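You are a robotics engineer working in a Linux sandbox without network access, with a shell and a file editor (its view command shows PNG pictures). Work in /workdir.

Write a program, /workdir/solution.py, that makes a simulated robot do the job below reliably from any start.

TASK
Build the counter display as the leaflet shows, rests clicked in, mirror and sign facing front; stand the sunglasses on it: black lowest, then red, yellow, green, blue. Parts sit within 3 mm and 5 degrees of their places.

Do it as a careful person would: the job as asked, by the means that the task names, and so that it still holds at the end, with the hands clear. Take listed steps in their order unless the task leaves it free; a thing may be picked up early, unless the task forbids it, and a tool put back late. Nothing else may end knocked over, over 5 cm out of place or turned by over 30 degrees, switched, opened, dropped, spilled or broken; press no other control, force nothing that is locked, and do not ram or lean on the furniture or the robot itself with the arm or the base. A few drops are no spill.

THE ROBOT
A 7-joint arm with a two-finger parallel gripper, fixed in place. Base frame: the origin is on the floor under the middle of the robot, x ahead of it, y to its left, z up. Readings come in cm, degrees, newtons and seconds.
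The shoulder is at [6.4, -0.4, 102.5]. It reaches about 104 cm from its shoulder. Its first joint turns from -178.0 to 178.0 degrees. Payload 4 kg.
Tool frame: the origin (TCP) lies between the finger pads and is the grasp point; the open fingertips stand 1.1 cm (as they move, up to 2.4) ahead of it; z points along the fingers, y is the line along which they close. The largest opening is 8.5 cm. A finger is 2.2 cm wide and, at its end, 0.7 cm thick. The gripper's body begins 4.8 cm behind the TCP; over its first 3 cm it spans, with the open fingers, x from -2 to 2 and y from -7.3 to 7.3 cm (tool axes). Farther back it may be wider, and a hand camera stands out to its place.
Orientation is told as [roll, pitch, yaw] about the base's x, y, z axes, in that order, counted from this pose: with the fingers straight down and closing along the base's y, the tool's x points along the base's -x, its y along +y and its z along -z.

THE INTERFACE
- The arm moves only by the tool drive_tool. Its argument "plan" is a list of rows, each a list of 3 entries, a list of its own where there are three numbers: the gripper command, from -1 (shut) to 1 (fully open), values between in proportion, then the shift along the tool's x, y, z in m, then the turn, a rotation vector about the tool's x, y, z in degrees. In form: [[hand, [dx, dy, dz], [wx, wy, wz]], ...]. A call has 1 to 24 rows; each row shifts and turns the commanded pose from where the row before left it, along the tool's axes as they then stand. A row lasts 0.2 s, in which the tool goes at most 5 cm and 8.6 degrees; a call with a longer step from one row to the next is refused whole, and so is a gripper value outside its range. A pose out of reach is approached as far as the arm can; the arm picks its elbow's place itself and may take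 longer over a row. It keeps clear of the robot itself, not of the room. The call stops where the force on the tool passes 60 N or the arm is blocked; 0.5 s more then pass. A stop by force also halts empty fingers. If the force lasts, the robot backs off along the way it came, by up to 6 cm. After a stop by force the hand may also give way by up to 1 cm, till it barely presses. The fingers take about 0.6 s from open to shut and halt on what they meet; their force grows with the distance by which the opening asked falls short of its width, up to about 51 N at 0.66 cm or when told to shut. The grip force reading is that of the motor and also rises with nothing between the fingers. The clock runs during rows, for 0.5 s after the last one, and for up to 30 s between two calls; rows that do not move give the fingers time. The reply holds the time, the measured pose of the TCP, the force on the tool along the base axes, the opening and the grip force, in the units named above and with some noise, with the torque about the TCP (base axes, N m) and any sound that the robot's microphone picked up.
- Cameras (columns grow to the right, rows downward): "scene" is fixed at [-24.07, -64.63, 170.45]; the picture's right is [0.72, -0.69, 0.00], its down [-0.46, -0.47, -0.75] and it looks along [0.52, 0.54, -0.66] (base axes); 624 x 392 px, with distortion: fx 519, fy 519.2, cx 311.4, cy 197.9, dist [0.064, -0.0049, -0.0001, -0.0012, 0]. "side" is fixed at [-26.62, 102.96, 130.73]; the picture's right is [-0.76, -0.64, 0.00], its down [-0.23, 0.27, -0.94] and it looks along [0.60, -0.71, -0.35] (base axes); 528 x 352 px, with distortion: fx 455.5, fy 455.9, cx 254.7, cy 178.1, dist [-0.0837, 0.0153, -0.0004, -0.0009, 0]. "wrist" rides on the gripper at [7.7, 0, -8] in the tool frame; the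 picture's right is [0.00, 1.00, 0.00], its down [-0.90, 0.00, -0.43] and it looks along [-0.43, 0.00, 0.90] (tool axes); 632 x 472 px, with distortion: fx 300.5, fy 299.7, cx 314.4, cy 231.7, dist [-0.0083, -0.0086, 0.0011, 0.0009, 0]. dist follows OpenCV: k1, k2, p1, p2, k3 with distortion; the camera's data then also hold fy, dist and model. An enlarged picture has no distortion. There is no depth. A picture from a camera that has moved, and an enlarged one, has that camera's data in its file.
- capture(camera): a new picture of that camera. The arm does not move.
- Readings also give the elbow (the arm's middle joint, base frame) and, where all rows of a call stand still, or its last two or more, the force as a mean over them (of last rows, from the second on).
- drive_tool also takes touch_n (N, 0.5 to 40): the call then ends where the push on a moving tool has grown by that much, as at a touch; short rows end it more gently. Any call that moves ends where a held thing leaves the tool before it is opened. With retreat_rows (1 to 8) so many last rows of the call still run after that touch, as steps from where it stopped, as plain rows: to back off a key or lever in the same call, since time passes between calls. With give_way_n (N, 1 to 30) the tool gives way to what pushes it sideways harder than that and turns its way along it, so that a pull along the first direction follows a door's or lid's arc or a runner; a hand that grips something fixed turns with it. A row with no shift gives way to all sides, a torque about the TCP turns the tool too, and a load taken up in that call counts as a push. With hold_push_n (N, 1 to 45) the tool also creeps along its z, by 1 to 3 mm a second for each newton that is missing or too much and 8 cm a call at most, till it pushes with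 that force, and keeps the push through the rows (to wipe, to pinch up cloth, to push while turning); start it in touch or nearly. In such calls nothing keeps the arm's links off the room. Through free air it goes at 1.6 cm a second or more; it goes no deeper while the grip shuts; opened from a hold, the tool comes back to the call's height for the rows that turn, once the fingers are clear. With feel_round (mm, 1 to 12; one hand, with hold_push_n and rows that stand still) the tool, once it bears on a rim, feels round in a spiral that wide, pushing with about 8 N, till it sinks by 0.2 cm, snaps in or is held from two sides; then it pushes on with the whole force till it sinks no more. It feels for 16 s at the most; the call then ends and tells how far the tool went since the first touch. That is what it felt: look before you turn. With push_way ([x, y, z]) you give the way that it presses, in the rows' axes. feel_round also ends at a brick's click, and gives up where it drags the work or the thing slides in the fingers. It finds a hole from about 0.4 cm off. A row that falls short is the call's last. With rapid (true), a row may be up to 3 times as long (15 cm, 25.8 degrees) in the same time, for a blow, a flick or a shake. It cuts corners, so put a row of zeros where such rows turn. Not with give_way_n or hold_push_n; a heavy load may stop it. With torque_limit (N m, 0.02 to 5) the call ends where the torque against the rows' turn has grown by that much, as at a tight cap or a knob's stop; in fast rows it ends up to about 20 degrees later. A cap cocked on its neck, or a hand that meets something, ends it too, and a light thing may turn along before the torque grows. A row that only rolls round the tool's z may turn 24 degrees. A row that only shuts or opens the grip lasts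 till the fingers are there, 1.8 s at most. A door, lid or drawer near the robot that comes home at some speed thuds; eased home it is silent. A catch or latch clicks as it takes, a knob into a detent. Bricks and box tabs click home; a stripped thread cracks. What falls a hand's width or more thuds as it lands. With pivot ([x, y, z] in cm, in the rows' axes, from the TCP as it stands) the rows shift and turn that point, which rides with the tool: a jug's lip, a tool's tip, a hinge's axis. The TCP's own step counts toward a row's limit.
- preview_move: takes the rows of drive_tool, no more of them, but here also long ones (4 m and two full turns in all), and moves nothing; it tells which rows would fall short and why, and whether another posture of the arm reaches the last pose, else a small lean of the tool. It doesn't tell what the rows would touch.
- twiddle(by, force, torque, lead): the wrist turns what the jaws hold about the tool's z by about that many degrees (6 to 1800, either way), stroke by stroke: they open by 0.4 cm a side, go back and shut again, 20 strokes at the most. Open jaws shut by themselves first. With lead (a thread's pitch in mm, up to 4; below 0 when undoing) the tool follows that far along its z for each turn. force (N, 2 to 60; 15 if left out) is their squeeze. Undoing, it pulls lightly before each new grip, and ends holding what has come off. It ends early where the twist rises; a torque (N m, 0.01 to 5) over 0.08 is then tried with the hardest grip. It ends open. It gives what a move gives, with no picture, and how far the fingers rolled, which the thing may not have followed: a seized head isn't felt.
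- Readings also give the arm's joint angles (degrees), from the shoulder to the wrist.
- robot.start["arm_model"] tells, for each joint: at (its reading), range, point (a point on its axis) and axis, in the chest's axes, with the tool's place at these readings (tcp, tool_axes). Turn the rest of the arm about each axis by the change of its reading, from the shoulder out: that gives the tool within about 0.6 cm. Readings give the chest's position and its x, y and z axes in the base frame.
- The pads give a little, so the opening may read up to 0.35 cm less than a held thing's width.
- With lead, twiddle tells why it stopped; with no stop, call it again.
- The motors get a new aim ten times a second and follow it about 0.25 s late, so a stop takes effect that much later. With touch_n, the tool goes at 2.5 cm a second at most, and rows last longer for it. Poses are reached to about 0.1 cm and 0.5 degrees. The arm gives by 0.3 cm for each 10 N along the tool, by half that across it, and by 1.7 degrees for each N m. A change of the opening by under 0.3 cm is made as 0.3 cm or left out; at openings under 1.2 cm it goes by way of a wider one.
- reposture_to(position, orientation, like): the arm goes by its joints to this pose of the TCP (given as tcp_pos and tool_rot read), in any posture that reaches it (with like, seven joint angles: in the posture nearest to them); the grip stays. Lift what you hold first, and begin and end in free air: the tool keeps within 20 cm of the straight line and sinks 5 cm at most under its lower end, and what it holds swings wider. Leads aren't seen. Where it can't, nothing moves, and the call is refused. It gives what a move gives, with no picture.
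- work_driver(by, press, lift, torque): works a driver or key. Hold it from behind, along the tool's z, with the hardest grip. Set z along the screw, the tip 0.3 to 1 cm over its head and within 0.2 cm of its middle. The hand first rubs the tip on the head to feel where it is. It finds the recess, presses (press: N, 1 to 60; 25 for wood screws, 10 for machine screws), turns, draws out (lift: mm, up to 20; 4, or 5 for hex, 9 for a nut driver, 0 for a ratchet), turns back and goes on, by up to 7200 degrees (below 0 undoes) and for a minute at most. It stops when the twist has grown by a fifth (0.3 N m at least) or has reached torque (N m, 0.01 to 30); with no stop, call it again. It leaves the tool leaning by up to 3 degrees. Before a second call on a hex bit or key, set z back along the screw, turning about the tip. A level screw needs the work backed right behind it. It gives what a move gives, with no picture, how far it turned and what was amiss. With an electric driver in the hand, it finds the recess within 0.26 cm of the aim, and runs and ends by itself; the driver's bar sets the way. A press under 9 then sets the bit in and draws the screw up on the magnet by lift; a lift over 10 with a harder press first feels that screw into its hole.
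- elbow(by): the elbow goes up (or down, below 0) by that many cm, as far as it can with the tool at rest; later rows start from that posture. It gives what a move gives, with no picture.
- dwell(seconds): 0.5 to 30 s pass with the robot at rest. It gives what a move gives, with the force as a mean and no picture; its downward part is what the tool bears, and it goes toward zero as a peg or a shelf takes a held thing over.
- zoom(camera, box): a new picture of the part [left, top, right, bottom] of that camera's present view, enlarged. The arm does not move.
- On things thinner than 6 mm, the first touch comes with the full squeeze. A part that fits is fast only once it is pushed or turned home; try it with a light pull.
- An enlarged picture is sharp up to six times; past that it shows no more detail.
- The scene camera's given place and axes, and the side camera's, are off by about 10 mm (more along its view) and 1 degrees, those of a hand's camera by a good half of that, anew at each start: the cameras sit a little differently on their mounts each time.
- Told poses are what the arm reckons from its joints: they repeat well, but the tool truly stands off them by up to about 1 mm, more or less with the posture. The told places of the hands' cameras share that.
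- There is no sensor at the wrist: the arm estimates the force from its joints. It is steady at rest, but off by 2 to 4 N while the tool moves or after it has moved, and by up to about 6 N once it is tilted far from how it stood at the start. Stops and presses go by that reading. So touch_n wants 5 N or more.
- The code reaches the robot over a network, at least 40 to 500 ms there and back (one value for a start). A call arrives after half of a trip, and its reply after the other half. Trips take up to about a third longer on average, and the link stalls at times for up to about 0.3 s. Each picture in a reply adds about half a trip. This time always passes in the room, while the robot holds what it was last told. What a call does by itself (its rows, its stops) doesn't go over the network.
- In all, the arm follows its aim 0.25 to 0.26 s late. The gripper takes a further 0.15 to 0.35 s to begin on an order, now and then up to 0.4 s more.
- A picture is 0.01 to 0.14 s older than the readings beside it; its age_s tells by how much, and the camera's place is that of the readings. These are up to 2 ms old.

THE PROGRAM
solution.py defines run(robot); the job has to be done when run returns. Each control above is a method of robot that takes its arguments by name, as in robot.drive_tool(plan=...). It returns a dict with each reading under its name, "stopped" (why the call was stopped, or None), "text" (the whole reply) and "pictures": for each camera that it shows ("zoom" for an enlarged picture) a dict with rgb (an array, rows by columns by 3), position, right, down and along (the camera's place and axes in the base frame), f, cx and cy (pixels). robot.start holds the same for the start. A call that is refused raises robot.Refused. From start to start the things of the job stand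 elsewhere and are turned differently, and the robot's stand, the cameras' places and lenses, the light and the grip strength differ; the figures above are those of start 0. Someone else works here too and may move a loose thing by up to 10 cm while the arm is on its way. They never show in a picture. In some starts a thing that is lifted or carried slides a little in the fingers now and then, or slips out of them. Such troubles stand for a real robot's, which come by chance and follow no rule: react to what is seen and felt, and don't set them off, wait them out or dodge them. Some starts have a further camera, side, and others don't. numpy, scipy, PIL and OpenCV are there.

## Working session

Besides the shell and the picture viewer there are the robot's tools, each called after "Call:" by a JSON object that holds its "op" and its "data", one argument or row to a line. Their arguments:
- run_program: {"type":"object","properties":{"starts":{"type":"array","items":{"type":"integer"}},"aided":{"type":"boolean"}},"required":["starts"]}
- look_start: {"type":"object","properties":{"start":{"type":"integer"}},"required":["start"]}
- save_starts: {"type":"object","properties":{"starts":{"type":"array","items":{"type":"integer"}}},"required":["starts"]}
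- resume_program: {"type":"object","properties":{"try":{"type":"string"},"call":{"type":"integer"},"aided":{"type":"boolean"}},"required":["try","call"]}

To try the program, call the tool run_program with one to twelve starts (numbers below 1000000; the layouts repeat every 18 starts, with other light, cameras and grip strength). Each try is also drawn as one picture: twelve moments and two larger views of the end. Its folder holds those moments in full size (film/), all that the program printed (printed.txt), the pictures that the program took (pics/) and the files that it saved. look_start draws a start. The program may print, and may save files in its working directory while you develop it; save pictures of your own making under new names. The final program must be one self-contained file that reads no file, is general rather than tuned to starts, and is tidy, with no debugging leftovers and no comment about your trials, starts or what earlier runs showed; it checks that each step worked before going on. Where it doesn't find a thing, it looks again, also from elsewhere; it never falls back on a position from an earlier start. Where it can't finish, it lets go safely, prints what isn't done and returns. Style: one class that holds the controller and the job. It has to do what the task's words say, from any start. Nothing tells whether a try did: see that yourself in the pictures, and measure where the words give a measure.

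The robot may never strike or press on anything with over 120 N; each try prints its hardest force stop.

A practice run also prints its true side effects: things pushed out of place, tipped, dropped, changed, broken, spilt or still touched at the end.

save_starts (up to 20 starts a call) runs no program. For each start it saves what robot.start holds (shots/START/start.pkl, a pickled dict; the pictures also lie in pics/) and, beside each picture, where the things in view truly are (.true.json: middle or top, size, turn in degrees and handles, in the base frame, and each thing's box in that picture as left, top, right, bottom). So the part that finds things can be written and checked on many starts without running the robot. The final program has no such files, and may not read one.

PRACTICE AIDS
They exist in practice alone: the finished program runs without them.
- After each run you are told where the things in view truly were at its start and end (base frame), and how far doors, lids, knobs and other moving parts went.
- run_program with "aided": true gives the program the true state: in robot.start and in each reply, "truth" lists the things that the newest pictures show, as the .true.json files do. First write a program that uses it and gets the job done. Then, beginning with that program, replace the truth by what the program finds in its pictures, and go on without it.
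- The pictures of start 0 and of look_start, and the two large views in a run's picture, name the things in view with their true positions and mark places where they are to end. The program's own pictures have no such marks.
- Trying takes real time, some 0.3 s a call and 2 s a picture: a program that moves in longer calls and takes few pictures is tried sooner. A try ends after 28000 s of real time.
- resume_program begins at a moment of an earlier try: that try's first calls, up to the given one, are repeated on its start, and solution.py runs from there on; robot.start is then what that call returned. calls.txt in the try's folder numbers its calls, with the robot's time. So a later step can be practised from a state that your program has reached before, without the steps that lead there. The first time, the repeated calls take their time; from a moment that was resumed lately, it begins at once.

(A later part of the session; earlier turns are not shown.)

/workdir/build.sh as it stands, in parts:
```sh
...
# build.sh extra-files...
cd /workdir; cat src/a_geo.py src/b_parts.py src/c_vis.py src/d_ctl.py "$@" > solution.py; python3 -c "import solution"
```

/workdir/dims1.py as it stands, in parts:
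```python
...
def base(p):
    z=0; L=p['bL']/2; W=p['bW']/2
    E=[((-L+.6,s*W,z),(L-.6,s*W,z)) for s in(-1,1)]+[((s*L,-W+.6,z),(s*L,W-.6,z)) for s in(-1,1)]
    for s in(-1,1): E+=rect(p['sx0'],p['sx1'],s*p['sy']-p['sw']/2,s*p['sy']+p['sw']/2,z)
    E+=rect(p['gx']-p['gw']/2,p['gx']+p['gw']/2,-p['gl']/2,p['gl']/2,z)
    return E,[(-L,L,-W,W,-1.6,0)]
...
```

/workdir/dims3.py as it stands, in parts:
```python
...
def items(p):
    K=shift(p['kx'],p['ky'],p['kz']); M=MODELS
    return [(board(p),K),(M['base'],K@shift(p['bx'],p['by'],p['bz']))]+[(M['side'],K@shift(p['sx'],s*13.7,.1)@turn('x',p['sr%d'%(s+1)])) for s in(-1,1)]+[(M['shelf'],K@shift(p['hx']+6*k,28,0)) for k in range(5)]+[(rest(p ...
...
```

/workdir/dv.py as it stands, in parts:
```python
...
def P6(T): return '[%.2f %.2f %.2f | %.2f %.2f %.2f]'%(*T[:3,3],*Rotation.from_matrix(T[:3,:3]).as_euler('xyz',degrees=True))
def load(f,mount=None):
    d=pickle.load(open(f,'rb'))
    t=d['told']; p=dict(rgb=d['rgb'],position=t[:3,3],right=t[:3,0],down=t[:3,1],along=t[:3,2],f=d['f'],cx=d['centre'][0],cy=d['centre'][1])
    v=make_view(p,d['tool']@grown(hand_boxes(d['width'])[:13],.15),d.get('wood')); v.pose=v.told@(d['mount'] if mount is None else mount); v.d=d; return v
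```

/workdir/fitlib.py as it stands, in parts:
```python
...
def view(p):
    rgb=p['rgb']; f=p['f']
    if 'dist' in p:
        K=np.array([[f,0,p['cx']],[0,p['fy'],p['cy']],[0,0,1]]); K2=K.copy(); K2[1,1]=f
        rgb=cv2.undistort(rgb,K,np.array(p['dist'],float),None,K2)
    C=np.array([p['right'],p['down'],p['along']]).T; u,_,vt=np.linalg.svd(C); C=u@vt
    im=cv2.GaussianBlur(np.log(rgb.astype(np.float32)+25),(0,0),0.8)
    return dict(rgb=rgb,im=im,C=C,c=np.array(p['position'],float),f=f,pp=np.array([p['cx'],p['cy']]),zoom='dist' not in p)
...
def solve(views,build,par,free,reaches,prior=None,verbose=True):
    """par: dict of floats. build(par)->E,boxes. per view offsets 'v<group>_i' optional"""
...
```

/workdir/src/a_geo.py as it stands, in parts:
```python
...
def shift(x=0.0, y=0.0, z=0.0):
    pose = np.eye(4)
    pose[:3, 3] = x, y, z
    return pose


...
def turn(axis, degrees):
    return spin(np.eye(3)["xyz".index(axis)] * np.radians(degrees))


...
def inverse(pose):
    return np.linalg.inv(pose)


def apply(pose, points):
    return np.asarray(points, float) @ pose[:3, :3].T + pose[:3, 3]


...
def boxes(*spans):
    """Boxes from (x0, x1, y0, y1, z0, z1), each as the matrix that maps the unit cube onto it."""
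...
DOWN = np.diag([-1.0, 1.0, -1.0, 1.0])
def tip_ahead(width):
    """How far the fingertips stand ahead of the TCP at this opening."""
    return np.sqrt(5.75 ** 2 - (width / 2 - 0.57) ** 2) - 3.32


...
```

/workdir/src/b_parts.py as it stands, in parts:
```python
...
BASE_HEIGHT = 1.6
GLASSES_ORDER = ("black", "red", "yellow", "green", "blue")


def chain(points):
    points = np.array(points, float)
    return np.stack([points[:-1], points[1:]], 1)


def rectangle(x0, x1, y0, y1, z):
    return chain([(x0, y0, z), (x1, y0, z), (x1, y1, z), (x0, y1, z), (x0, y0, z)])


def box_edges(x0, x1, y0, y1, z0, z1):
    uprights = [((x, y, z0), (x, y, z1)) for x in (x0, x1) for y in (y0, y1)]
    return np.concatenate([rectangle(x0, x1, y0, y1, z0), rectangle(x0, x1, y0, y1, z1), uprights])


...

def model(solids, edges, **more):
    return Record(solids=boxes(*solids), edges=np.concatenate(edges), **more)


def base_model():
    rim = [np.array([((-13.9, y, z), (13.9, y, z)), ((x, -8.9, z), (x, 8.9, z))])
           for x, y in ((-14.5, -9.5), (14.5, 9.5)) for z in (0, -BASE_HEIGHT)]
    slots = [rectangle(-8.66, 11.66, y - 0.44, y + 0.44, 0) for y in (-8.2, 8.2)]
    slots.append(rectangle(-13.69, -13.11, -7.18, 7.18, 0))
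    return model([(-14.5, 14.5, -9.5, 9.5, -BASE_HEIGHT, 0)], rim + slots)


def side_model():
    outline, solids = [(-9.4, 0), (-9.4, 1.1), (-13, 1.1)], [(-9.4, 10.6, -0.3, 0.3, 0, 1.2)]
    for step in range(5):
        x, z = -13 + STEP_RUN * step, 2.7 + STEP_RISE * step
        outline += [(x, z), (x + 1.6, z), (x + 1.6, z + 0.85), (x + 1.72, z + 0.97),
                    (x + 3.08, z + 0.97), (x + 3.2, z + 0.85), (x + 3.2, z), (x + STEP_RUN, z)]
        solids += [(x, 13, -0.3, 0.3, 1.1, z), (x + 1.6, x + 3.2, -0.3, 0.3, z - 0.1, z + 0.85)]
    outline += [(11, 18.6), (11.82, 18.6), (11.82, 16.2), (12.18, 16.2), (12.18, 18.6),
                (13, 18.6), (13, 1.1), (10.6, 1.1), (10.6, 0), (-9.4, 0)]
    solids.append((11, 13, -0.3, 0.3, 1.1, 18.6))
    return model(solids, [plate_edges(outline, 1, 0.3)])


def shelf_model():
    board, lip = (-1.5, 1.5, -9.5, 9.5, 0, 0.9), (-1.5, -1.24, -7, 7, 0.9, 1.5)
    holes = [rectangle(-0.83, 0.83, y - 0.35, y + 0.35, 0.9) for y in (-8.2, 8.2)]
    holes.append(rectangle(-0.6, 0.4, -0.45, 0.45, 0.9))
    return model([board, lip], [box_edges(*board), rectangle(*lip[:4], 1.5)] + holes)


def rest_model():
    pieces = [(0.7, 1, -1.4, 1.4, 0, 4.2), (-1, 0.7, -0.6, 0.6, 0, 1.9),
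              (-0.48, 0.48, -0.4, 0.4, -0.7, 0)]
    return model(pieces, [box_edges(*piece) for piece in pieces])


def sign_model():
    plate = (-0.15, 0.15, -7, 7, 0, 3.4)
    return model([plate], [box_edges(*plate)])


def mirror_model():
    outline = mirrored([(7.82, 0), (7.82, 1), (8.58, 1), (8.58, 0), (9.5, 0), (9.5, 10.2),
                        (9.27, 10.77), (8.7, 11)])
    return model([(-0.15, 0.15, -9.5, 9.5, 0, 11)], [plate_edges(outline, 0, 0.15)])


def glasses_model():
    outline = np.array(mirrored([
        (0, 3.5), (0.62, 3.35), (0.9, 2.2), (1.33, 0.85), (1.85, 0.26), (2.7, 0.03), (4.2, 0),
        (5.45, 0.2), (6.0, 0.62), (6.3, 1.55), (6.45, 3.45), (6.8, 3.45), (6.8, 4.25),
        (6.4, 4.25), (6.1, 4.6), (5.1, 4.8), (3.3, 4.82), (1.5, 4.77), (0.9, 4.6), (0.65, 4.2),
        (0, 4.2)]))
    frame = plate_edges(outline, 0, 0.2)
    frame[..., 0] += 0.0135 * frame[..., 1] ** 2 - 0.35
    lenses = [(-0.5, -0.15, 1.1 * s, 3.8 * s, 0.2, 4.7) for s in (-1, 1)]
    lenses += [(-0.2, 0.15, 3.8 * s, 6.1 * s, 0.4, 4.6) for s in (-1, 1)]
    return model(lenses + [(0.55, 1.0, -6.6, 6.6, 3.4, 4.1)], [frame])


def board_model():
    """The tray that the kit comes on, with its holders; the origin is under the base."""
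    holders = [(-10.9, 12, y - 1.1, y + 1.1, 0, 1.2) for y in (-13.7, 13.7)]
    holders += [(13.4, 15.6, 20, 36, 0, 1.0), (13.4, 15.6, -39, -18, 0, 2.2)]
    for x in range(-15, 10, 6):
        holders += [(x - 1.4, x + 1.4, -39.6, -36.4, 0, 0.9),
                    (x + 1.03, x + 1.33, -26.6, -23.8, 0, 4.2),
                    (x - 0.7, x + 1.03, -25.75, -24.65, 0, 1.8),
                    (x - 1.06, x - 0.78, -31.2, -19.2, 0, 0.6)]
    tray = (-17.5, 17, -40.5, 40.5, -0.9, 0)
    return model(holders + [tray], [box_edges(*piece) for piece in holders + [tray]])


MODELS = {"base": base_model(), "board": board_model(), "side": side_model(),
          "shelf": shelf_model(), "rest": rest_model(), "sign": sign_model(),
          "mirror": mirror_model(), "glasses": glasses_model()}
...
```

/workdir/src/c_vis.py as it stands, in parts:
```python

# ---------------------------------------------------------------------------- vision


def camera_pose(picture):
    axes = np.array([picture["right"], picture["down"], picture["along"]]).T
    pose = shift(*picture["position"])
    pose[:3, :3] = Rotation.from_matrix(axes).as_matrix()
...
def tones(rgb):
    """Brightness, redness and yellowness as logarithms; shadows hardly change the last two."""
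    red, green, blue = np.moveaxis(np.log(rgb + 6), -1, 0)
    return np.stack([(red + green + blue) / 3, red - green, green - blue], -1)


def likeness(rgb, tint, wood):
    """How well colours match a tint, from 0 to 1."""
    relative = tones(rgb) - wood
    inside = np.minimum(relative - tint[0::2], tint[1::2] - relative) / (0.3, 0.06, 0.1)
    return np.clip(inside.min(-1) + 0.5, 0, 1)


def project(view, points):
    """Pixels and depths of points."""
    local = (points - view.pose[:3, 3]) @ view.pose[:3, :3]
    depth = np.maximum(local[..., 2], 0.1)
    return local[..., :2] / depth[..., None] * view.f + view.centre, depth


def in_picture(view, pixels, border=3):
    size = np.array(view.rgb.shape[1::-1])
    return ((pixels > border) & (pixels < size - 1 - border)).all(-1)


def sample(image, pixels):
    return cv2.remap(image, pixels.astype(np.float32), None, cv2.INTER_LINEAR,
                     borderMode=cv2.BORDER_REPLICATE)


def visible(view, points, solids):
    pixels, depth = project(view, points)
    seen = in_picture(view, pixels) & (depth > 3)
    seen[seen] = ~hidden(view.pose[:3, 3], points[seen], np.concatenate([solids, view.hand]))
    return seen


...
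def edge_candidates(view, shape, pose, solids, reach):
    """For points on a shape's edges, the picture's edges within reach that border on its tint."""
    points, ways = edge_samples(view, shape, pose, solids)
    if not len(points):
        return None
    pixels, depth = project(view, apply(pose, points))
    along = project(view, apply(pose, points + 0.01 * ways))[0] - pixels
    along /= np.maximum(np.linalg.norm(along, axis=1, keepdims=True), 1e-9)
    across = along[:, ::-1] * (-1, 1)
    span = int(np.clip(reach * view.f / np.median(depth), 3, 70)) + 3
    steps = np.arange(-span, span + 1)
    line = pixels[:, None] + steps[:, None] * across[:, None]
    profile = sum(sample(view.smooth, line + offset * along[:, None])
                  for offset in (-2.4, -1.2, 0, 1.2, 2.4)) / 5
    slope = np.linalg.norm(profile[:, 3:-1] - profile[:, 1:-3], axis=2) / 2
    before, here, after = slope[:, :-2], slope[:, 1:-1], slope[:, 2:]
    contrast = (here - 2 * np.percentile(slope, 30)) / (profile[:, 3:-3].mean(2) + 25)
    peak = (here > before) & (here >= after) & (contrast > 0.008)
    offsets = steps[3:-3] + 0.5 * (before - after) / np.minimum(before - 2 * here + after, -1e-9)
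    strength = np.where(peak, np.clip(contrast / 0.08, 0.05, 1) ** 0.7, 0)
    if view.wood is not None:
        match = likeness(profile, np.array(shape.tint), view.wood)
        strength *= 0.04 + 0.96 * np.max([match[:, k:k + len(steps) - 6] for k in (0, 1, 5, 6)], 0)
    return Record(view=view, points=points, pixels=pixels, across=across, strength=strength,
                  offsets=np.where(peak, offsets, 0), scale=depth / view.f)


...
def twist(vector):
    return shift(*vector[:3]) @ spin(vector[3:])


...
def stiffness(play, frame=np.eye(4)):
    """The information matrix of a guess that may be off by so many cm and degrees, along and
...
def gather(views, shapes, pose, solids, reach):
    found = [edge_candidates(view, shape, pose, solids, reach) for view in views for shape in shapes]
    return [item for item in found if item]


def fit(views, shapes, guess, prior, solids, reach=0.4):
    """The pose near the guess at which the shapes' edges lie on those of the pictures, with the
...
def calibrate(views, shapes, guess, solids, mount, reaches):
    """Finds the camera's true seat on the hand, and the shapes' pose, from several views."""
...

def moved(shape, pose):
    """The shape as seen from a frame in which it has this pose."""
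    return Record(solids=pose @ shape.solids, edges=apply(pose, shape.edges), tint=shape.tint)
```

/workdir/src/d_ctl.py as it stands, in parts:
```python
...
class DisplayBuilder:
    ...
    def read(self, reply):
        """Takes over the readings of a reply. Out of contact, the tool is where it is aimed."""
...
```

```bash
cd /workdir && python3 - <<'EOF'
p='src/b_parts.py'; s=open(p).read()
s=s.replace('''GLASSES_ORDER = ("black", "red", "yellow", "green", "blue")
''','''GLASSES_ORDER = ("black", "red", "yellow", "green", "blue")

# Ranges of brightness, redness and yellowness (see tones), counted from those of the tray.
TINTS = {"wood": [(-1.3, 0.7, -0.06, 0.2, -0.12, 0.35)],
         "teak": [(-1.3, 0.5, 0.065, 0.4, -0.2, 0.5)],
         "white": [(-0.8, 1.5, -0.3, -0.04, -0.55, -0.12)],
         "teal": [(-1.5, 1.5, -2, -0.1, -0.7, -0.12)],
         "black": [(-4, -0.15, -0.32, -0.04, -0.55, -0.15), (-4, -1.15, -0.32, 0.08, -0.55, 0.05)],
         "red": [(-2, 1, 0.4, 4, -0.7, 0.3)], "yellow": [(-1.5, 1, -0.15, 0.35, 0.45, 4)],
         "green": [(-2, 1, -4, -0.35, -0.2, 1)], "blue": [(-2, 1, -4, -0.2, -4, -0.58)]}
''')
s=s.replace('''def model(solids, edges, **more):
    return Record(solids=boxes(*solids), edges=np.concatenate(edges), **more)''','''def model(tint, solids, edges):
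    return Record(solids=boxes(*solids), edges=np.concatenate(edges), tint=TINTS[tint])''')
for a,t in (('model([(-14.5','black'),('model(solids, [plate','white'),('model([board, lip]','teak'),('model(pieces','black'),('model([plate]','teal'),('model([(-0.15','black'),('model(lenses','black'),('model(holders','wood')):
    assert a in s,a; s=s.replace(a,a.replace('model(','model("%s", '%t))
open(p,'w').write(s)
p='src/c_vis.py'; s=open(p).read()
s=s.replace('''    relative = tones(rgb) - wood
    inside = np.minimum(relative - tint[0::2], tint[1::2] - relative) / (0.3, 0.06, 0.1)
    return np.clip(inside.min(-1) + 0.5, 0, 1)''','''    relative = tones(rgb) - wood
    inside = [np.minimum(relative - span[0::2], span[1::2] - relative) / (0.3, 0.06, 0.1) for span in tint]
    return np.clip(np.min(inside, -1).max(0) + 0.5, 0, 1)''').replace('np.array(shape.tint)','shape.tint')
open(p,'w').write(s)
EOF
cat >> dv.py <<'EOF'
def tinted(k,t): m=MODELS[k]; return Record(solids=m.solids,edges=m.edges,tint=TINTS[t])
def spans(views,span,tint,poses,solids,reach=.5):
    """refine the six faces of a box seen at these poses"""
    s=np.array(span,float); s0=s.copy()
    for r in(reach,reach,reach/2,.2,.12,.1):
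        A=np.eye(6)*4; b=4*(s0-s); n=np.zeros(6); m=Record(solids=boxes(s),edges=box_edges(*s),tint=TINTS[tint])
        for pose in poses:
          for f in gather(views,[m],pose,solids,r):
            sig=np.maximum(r/2/f.scale,.9)[:,None]; sh=f.strength*np.exp(-.5*(f.offsets/sig)**2); sh/=sh.sum(1,keepdims=True)+.12; w=sh.sum(1); pull=(sh*f.offsets).sum(1)*f.scale
            nn=np.c_[f.across,-((f.pixels-f.view.centre)*f.across).sum(1)/f.view.f]@f.view.pose[:3,:3].T@pose[:3,:3]
            J=np.repeat(nn,2,1)*(np.abs(np.repeat(f.points,2,1)-s)<1e-6); A+=J.T@(J*w[:,None]); b+=J.T@pull; n+=(J**2*w[:,None]).sum(0)
        s=s+np.linalg.solve(A,b)
    return s,n.round()
EOF
cat > t.py <<'EOF'
exec(open('dv.py').read())
V=[load(f,np.eye(4)) for f in sorted(glob.glob('runs/014_start14/v*.pkl'))][:13]
for v in V: v.wood=np.array([4.82,.2,.41])
K=shift(50.3,12.5,75.1)
homes=[('side',shift(-.2,y,.1)) for y in(-13.7,13.7)]+[('shelf',shift(-15.5+6*k,28,0)) for k in range(5)]+[('sign',shift(14.5,28,.1)),('mirror',shift(14.5,-28.5,.1))]
homes+=[('rest',shift(-15+6*k,-38,.9)) for k in range(1,5)]+[('base',shift(0,0,1.6))]
G=[shift(-15.3+6*k,-25.2,0)@turn('y',4) for k in range(5)]
S0=np.concatenate([p@MODELS[k].solids for k,p in homes]+[p@MODELS['glasses'].solids for p in G])
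S=K@np.concatenate([S0,MODELS['board'].solids])
for name,sel in(('all',homes),('nobase',homes[:-1]),('base',homes[-1:]),('sides+base',homes[:2]+homes[-1:]),('all',homes)):
    K2,mount,sup=calibrate(V,[moved(MODELS[k],p) for k,p in sel],K,S,shift(0,-.3,-.4)@turn('y',-.8),(.6,.3,.15,.1)); print(name,P6(K2),P6(mount),sup)
K=K2
for i,(k,p) in enumerate(homes):
    S=np.concatenate([K@q@MODELS[kk].solids for j,(kk,q) in enumerate(homes) if j!=i]+[K@MODELS['board'].solids]+[K@p@MODELS['glasses'].solids for p in G])
    r=fit(V,[MODELS[k]],K@p,stiffness([1,1,.3,2,2,3]),S,.4); print(k,P6(inverse(K@p)@r.pose),round(r.support,2),r.count)
S=K@S0; row=[K@shift(-15+6*k,0,0) for k in range(5)]
T=K@boxes((-17.5,17,-40.5,40.5,-.9,0)); S=np.concatenate([S,T])
for sp,poses,r in(((-13.2,12,12.6,14.8,0,1.2),[K],.8),((-13.2,12,-14.8,-12.6,0,1.2),[K],.8),((13.4,15.6,20,36,0,1.),[K],.5),((13.4,15.6,-39,-18,0,2.2),[K],.5),((-1.4,1.4,-39.4,-36.6,0,.9),row,.4),((1.03,1.33,-26.6,-23.8,0,4.2),row,.3),((-1.06,-.78,-31.2,-19.2,0,.6),row,.25)):
    print(sp,*spans(V,sp,'wood',poses,S,r))
print(*spans(V,(-17.5,17,-40.5,40.5,-.9,0),'wood',[K],S[:-1],.8))
print(*spans(V,(-14.5,14.5,-9.5,9.5,-1.6,0),'black',[K@shift(0,0,1.6)],np.concatenate([K@p@MODELS[k].solids for k,p in homes[:-1]]),.3))
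EOF
python3 t.py
```

```text
all [50.26 12.62 75.04 | -0.09 -0.00 0.09] [0.06 -0.33 -0.32 | 0.08 -0.92 -0.30] 0.6906072014076263
nobase [50.25 12.61 75.11 | -0.11 -0.03 0.08] [0.04 -0.30 -0.35 | 0.11 -0.90 -0.28] 0.7053741669234452
base [50.29 12.62 75.08 | -0.07 0.12 0.12] [-0.02 -0.30 -0.39 | 0.11 -0.84 -0.22] 0.7770976276920981
sides+base [50.25 12.62 75.05 | -0.09 0.03 0.07] [0.04 -0.28 -0.30 | 0.17 -0.92 -0.24] 0.7797032382554326
all [50.26 12.62 75.04 | -0.09 -0.00 0.09] [0.06 -0.33 -0.32 | 0.08 -0.92 -0.30] 0.6906072014076263
side [-0.02 0.01 0.06 | -0.11 0.01 -0.04] 0.78 1299
side [-0.01 -0.01 0.02 | 0.03 -0.03 0.08] 0.79 1579
shelf [-0.06 -0.04 0.11 | -0.32 3.76 0.06] 0.74 612
shelf [-0.04 -0.06 0.16 | -0.21 2.57 -0.07] 0.68 728
shelf [-0.02 -0.04 0.11 | -0.07 0.20 0.03] 0.76 806
shelf [0.02 -0.01 0.00 | -0.31 0.16 -0.10] 0.66 910
shelf [-0.02 -0.03 0.11 | 0.02 -0.45 0.00] 0.67 856
sign [-0.08 -0.05 0.12 | -0.15 -0.00 -0.07] 0.82 257
mirror [0.02 0.06 -0.07 | -0.09 -0.69 0.12] 0.74 124
rest [0.00 0.13 -0.13 | 0.31 0.32 -0.04] 0.69 111
rest [0.05 0.13 -0.20 | 0.31 -0.02 -0.08] 0.63 131
rest [0.09 0.11 -0.27 | 0.08 -0.06 -0.45] 0.68 151
rest [0.03 0.13 -0.21 | 0.13 0.02 -0.51] 0.68 100
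base [0.06 0.01 -0.03 | -0.16 0.25 0.06] 0.76 3686
(-13.2, 12, 12.6, 14.8, 0, 1.2) [-13.11  12.08  12.69  14.82   0.3    0.97] [  5.   4. 520. 194.  25.  40.]
(-13.2, 12, -14.8, -12.6, 0, 1.2) [-13.19  11.98 -14.77 -12.58   0.05   1.2 ] [  2.  11. 159. 599.  87.  87.]
(13.4, 15.6, 20, 36, 0, 1.0) [13.3  15.48 20.   35.97  0.14  1.06] [181.  36.  22.   4.  27.  30.]
(13.4, 15.6, -39, -18, 0, 2.2) [ 13.38  15.57 -38.97 -17.94  -0.02   2.12] [115.   2.   1.   6.  13.  28.]
(-1.4, 1.4, -39.4, -36.6, 0, 0.9) [ -1.4    1.47 -39.49 -36.32   0.     0.8 ] [94. 34. 33. 73.  0. 20.]
(1.03, 1.33, -26.6, -23.8, 0, 4.2) [  1.02   1.21 -26.55 -23.73   0.     4.08] [109.  98.   6.   9.   0.  24.]
(-1.06, -0.78, -31.2, -19.2, 0, 0.6) [ -0.84  -0.83 -31.2  -19.2    0.04   0.54] [602. 672.   0.   0.  63.  68.]
[-17.46  16.43 -40.31  40.46  -0.9   -0.02] [527. 407. 129. 154.   0. 259.]
[-14.47  14.46  -9.47   9.49  -1.37   0.06] [255. 255. 437. 385.  14. 195.]
```

```bash
cd /workdir
cat > t.py <<'EOF'
import json,glob
for s in range(18):
    T={}
    for f in glob.glob(f'shots/{s}/pics/*.true.json'):
        d=json.load(open(f))
        for t in (d if isinstance(d,list) else d.get('things',d)):
            if 'centre' in t: T[(t['name'],tuple(t['centre']))]=t
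    S=[t['centre'] for t in T.values() if t['name']=='stepped side']; mx=S[0][0]+.2; my=(S[0][1]+S[1][1])/2 if len(S)>1 else None
    out=[]
    for t in T.values():
        n=t['name']; c=t['centre']
        if n in('nose rest','display shelf','name sign','display mirror','stepped side') or 'display sunglasses' in n:
            if abs(t['yaw']+90)>1.5 or t['tilt']>(5 if 'glasses' in n else 1): out.append('%s(%.1f,%.1f z%.1f-%.1f yaw%d tilt%d)'%(n.split()[-1],c[0]-mx,c[1]-my,t['foot_top_z'][0]-74.9,t['foot_top_z'][1]-74.9,t['yaw'],t['tilt']))
    print(s,sum(t['name']=='nose rest' for t in T.values()),' '.join(out))
EOF
python3 t.py
```

```text
0 2 
1 2 shelf(9.8,31.1 z0.0-1.5 yaw93 tilt0)
2 2 
3 2 
4 2 
5 2 
6 2 
7 2 shelf(-15.8,30.2 z0.0-1.5 yaw89 tilt0) shelf(3.7,30.1 z0.0-1.5 yaw-93 tilt0)
8 2 shelf(-18.4,26.6 z-0.9-1.7 yaw-89 tilt24) shelf(-10.7,25.3 z0.0-1.5 yaw79 tilt0)
9 2 shelf(-4.3,25.6 z0.0-1.5 yaw-87 tilt0)
10 2 shelf(-16.6,22.2 z0.0-1.5 yaw86 tilt0)
11 2 shelf(7.9,34.0 z0.0-1.5 yaw91 tilt0) rest(-12.8,-39.9 z0.0-2.0 yaw-71 tilt90)
12 2 
13 2 shelf(-4.4,24.8 z0.0-1.5 yaw-87 tilt0)
14 2 rest(-13.2,-36.0 z0.0-2.0 yaw20 tilt90)
15 2 rest(-10.2,-35.7 z0.0-2.0 yaw-49 tilt90)
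16 2 
17 2 
```

```bash
cd /workdir && python3 - <<'EOF'
p='src/b_parts.py'; s=open(p).read()
i=s.index('def board_model'); s=s[:i]+'''def tray_model():
    """The tray that the kit comes on, with its holders; the origin is under the base."""
    holders = [(-13.2, 12, y - 1.1, y + 1.1, 0, 1.15) for y in (-13.7, 13.7)]
    holders += [(13.4, 15.6, 20, 36, 0, 1.0), (13.4, 15.6, -39, -18, 0, 2.2)]
    sockets = []
    for x in range(-15, 10, 6):
        holders += [(x - 1.4, x + 1.4, -39.5, -36.5, 0, 0.9),
                    (x + 1.03, x + 1.3, -26.6, -23.8, 0, 4.2),
                    (x - 0.7, x + 1.03, -25.75, -24.65, 0, 1.8),
                    (x - 1.0, x - 0.75, -31.2, -19.2, 0, 0.6)]
        sockets.append(rectangle(x - 0.55, x + 0.55, -38.48, -37.52, 0.9))
    pieces = holders + [(-17.5, 16.5, -40.4, 40.4, -0.9, 0)]
    return model("wood", pieces, [box_edges(*piece) for piece in pieces] + sockets)


def moved(shape, pose):
    """The shape as seen from a frame in which it has this pose."""
    return Record(solids=pose @ shape.solids, edges=apply(pose, shape.edges), tint=shape.tint)


BASE_SEAT = shift(0, 0, BASE_HEIGHT)
BASE, TRAY = moved(base_model(), BASE_SEAT), tray_model()

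# The table, the leaflet that leans behind the tray, and the neighbouring work, in the tray's frame.
SURROUNDINGS = np.concatenate([
    boxes((-21, 40, -50, 50, -10, -0.9), (-25, 40, 45, 120, -10, 12), (-40, 40, -120, -52, -10, 30)),
    shift(17.1) @ turn("y", 14.6) @ boxes((0, 3, -5, 90, -1, 30))])


def grips(closing, width, point, depth, leans, cost=0.0):
    """Grips that close along an axis of the part. The fingers lean about that axis, and end at
    some depth past the point."""
    headings = (0, 180) if closing == "y" else (90, 270)
    return [Record(width=width, cost=cost + abs(lean) / 15,
                   contact=np.array(point, float),
                   pose=(shift(*point) @ turn(closing, lean) @ turn("z", heading) @ DOWN
                         @ shift(0, 0, depth - tip_ahead(width))))
            for lean in leans for heading in headings]


def side_grips():
    return [grip for grip in grips("y", 0.6, (3.8, 0, 11.1), 3, (0, -10, -20)) if grip.pose[0, 0] < 0]


def shelf_grips():
    return [grip for y in (0, -2.5, 2.5, -5, 5) for lean in range(-40, 41, 10)
            for grip in grips("x", 3, (0, y, 0.22 + 1.1 * abs(np.sin(np.radians(lean)))), 0,
                              [lean], abs(y) / 3)]


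def rest_grips():
    block = [grip for lean, z in ((0, 0.8), (-10, 0.92), (-20, 1.08), (-32, 1.25), (-45, 1.25),
                                  (-58, 1.0), (-72, 0.95), (-90, 0.95))
             for grip in grips("y", 1.2, (0.58 - 1.1 * np.cos(np.radians(lean)), 0, z), 0, [lean])]
    edges = grips("y", 2.8, (0.85, 0, 2.3), 0.9, (0, -20, 20, 35, 45, 55, 70, 90), 3)
    faces = grips("x", 0.3, (0.85, 0, 3.4), 0.6, (0, -30, 30, -45, 45, -60, 60, -90, 90), 5)
    return block + edges + faces


def plate_grips(height, places, depth):
    return [grip for y in places
            for grip in grips("x", 0.3, (0, y, height), depth, range(-48, 49, 12), abs(y) / 4)]


def glasses_grips():
    return [grip for y in (-3.6, 3.6) for grip in grips("x", 1.3, (0.25, y, 4.8), 2.1, (0, -10, 10))]


def kind(shape, homes, grips, entry, lift, spread=2.0, play=0, pick_tilts=(0,), place_tilts=(0,),
         stances=()):
    """What there is to know of one kind of part: where the tray holds it, how it can be gripped,
    how far it goes into its seat, how far it is lifted from its holder, how much wider the fingers
    open, by how much it can tilt in its holder, the tilts toward the robot at which it may be
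    taken and set in, and the ways it can lie on a flat top."""
    return Record(shape=shape, homes=homes, grips=grips, entry=entry, lift=lift, spread=spread,
                  play=play, pick_tilts=pick_tilts, place_tilts=place_tilts, stances=stances)


ROW = range(-15, 10, 6)
KINDS = {
    "side": kind(side_model(), [shift(-0.2, y, 0.1) for y in (13.7, -13.7)], side_grips(), 1.1, 2.0),
    "shelf": kind(shelf_model(), [], shelf_grips(), 1.0, 1.6, spread=1.6, stances=[np.eye(4)]),
    "rest": kind(rest_model(), [shift(x, -38, 0.9) for x in ROW], rest_grips(), 0.7, 1.6, spread=1.5,
                 stances=[shift(-1.8, 0, 1) @ turn("y", 90), shift(1.8, 0, 1) @ turn("y", -90)]),
    "sign": kind(sign_model(), [shift(14.5, 28, 0.1)], plate_grips(3.4, (0, -2.5, 2.5, -5, 5), 1.5),
                 1.1, 1.8, play=3, pick_tilts=(0, 3, 6, 9, 12)),
    "mirror": kind(mirror_model(), [shift(14.5, -28.5, 0.1)], plate_grips(11, (0, -4, 4, -7.5, 7.5), 1.5),
                   3.4, 2.8, play=2, pick_tilts=(0, 2, 4, 6), place_tilts=(0, 2, 4, 7, 10)),
    "glasses": kind(glasses_model(), [shift(x - 0.3, -25.2, 0) @ turn("y", 4) for x in ROW],
                    glasses_grips(), 1.9, 2.6, spread=1.5, play=6, pick_tilts=(2, 6),
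                    place_tilts=(3, 8, 14, 19, 23))}

# The places to fill, in the leaflet's order.
PLACES = ([("side", 0), ("side", 1)] + [(name, step) for name in ("shelf", "rest") for step in range(5)]
          + [("sign", 0), ("mirror", 0)] + [("glasses", step) for step in range(5)])
'''
open(p,'w').write(s)
p='src/c_vis.py'; s=open(p).read()
i=s.index('def moved'); s=s[:i]+'''def plan_view(views, frame, height, tint, solids):
    """A map of how well the level plane at this height in the frame matches the tint, leaving out
    what the solids hide or cover. Gives the map, the weights and the place of each cell."""
    cells = np.stack(np.meshgrid(np.arange(-24, 22, CELL), np.arange(-52, 52, CELL), [height],
                                 indexing="ij"), -1)[:, :, 0]
    total, weight = np.zeros((2,) + cells.shape[:2], np.float32)
    for view in views:
        pixels, depth = project(view, apply(frame, cells))
        free = np.ones(view.rgb.shape[:2], np.float32)
        for corners in np.concatenate([solids, view.hand])[:, :3] @ CORNERS.T:
            outline, distance = project(view, corners.T)
            if distance.min() > 1:
                cv2.fillConvexPoly(free, cv2.convexHull(outline.round().astype(np.int32)), 0)
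        seen = sample(free, pixels) * in_picture(view, pixels) * (view.f / depth) ** 2
        total += seen * likeness(sample(view.smooth, pixels), tint, view.wood)
        weight += seen
    return total / np.maximum(weight, 1e-6), weight > 0, cells


def flat_guesses(views, frame, shape, stances, solids, floor=0.0, limit=12):
    """Poses, in the frame, at which a part that lies on the floor would fill a patch of its tint."""
    peaks = []
    for stance in stances:
        corners = (stance @ shape.solids)[:, :3] @ CORNERS.T
        match, seen, cells = plan_view(views, frame, floor + 0.55 * corners[:, 2].max(), shape.tint, solids)
        match = np.where(seen, match, 0.25).astype(np.float32)
        radius = np.linalg.norm(corners[:, :2], axis=1).max()
        half = int(radius / CELL) + 4
        best, angles = np.zeros_like(match), np.zeros_like(match)
        for angle in np.linspace(0, 360, 4 * int(2.5 * radius + 2), endpoint=False):
            inside = np.zeros((2 * half + 1,) * 2, np.uint8)
            for box in turn("z", angle)[:2, :3] @ corners:
                outline = (16 * (box.T[:, ::-1] / CELL + half)).astype(np.int32)
                cv2.fillConvexPoly(inside, cv2.convexHull(outline), 1, shift=4)
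            ring = cv2.dilate(inside, np.ones((5, 5), np.uint8)) - inside
            score = cv2.filter2D(match, -1, inside / inside.sum() - 0.6 * ring / ring.sum())
            angles[score > best] = angle
            best = np.maximum(best, score)
        top = (best == cv2.dilate(best, np.ones((9, 9), np.uint8))) & (best > 0.3)
        peaks += [(best[cell], shift(*cells[cell][:2], floor) @ turn("z", angles[cell]), stance)
                  for cell in zip(*np.nonzero(top))]
    peaks.sort(key=lambda peak: -peak[0])
    return [spot @ turn("z", flip) @ stance for _, spot, stance in peaks[:limit] for flip in (0, 180)]


def filling(views, shape, pose, solids):
    """How well the pictures show the shape's tint where its body would be."""
    points = np.concatenate([apply(pose @ box, INNER) for box in shape.solids])
    bulk = np.repeat(np.abs(np.linalg.det(shape.solids)), len(INNER))
    total = weight = 0.0
    for view in views:
        seen = visible(view, points, solids)
        if seen.any():
            colours = sample(view.smooth, project(view, points[seen])[0][None])[0]
            total += likeness(colours, shape.tint, view.wood) @ bulk[seen]
            weight += bulk[seen].sum()
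    return total / max(weight, 1e-9)
'''
s=s.replace('''# ---------------------------------------------------------------------------- vision
''','''# ---------------------------------------------------------------------------- vision

CELL = 0.25
CORNERS = np.array(list(itertools.product((-1, 1), (-1, 1), (-1, 1), [1])))
INNER = np.array(list(itertools.product((-0.6, 0, 0.6), repeat=3)))
''')
open(p,'w').write(s)
p='dv.py'; s=open(p).read()
s+='''MODELS={k:v.shape for k,v in KINDS.items()}; MODELS['base']=base_model(); MODELS['board']=TRAY
'''
open(p,'w').write(s)
EOF
cat > t.py <<'EOF'
exec(open('dv.py').read())
import time
V=[load(f,twist(np.r_[.06,-.33,-.32,np.radians([.08,-.92,-.3])])) for f in sorted(glob.glob('runs/014_start14/v*.pkl'))][9:13]
for v in V: v.wood=np.array([4.82,.2,.41])
K=shift(50.26,12.62,75.04)
known=[(k,p) for k in('side','sign','mirror','glasses') for p in KINDS[k].homes]+[('rest',p) for p in KINDS['rest'].homes[1:]]
S=K@np.concatenate([p@MODELS[k].solids for k,p in known]+[BASE.solids])
S2=np.concatenate([S,K@TRAY.solids])
for k in('shelf','rest'):
    t=time.time(); G=flat_guesses(V,K,MODELS[k],KINDS[k].stances,S,limit=7); print(k,time.time()-t)
    for g in G:
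        r=fit(V,[MODELS[k]],K@g,stiffness([.6,.6,.08,.3,.3,8],inverse(g)@shift(*g[:3,3])),S2,.6); print(P6(inverse(K)@r.pose),round(r.support,2),r.count,round(filling(V,MODELS[k],r.pose,S),2))
    print(time.time()-t)
for p in KINDS['rest'].homes[:2]:
    for y in(0,180):
        r=fit(V,[MODELS['rest']],K@p@turn('z',y),stiffness([.2,.2,.1,1,1,2]),S2[:20],.4); print('home',round(r.support,2),r.count,round(filling(V,MODELS['rest'],r.pose,S[:20]),2))
for p in KINDS['glasses'].homes:
    print([round(fit(V,[tinted('glasses',c)],K@p,stiffness([.2,.3,.1,1,2,2]),K@TRAY.solids,.4).support,2) for c in GLASSES_ORDER])
EOF
python3 t.py
```

```text
shelf 0.5246639251708984
[-3.56 27.96 0.00 | -0.02 -0.04 0.17] 0.72 368 1.0
[-3.58 27.97 -0.01 | 0.01 0.06 -179.84] 0.66 345 1.0
[-9.54 27.95 0.01 | -0.04 0.03 -0.01] 0.68 314 1.0
[-9.53 27.95 -0.02 | 0.00 -0.03 -179.90] 0.6 370 1.0
[2.45 27.98 0.01 | -0.02 0.02 0.19] 0.69 444 1.0
[2.51 27.98 -0.01 | 0.02 -0.08 -179.81] 0.66 374 1.0
[8.44 28.00 0.02 | -0.02 -0.04 0.21] 0.68 439 1.0
[8.45 28.00 -0.02 | 0.02 -0.01 -179.79] 0.72 373 0.99
[-15.57 27.93 -0.02 | -0.00 0.09 0.10] 0.72 282 0.98
[-15.47 27.93 -0.01 | 0.03 -0.03 179.97] 0.54 332 0.99
[2.46 23.60 0.02 | 0.01 0.01 -0.00] 0.56 415 0.68
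[2.54 23.60 0.00 | -0.01 -0.07 -179.71] 0.54 352 0.68
[8.46 23.62 0.02 | -0.00 -0.03 0.31] 0.56 396 0.69
[8.47 23.61 -0.03 | 0.02 -0.01 -179.69] 0.57 336 0.69
0.9701366424560547
rest 0.2991816997528076
[-13.97 -34.40 1.02 | 12.51 89.99 -58.05] 0.44 168 0.98
[-12.55 -38.33 1.01 | 77.72 89.99 -172.13] 0.36 164 0.89
[-13.80 -34.33 0.98 | -112.14 -89.98 -137.74] 0.79 160 0.98
[-12.36 -38.26 0.98 | 106.41 -89.99 -176.04] 0.74 140 0.89
[-21.42 15.99 1.00 | 41.41 89.99 131.71] 0.46 86 0.9
[-21.44 19.75 1.00 | -141.16 89.99 129.09] 0.32 95 0.92
[-20.88 16.48 1.00 | -97.98 -89.99 7.75] 0.46 75 0.92
[-20.86 19.83 1.00 | 78.09 -89.99 11.49] 0.29 79 0.8
[-21.47 -33.82 1.00 | 105.69 89.99 -164.96] 0.44 148 0.97
[-21.45 -30.16 1.00 | -42.68 89.99 -132.37] 0.36 132 1.0
[-20.88 -33.84 1.00 | -129.93 -89.99 40.48] 0.5 126 0.97
[-20.92 -30.11 1.00 | 73.33 -89.99 17.55] 0.39 103 1.0
[-20.01 -23.26 1.00 | 178.25 89.99 -3.60] 0.24 118 0.89
[-24.18 -23.34 1.00 | -80.72 90.00 -80.27] 0.25 107 0.94
0.5595426559448242
home 0.08 108 0.05
home 0.09 124 0.0
home 0.59 115 0.65
home 0.33 111 0.52
[np.float64(0.14), np.float64(0.6), np.float64(0.13), np.float64(0.13), np.float64(0.13)]
[np.float64(0.14), np.float64(0.13), np.float64(0.13), np.float64(0.62), np.float64(0.13)]
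[np.float64(0.25), np.float64(0.11), np.float64(0.11), np.float64(0.11), np.float64(0.49)]
[np.float64(0.49), np.float64(0.11), np.float64(0.11), np.float64(0.11), np.float64(0.11)]
[np.float64(0.12), np.float64(0.12), np.float64(0.58), np.float64(0.12), np.float64(0.12)]
```

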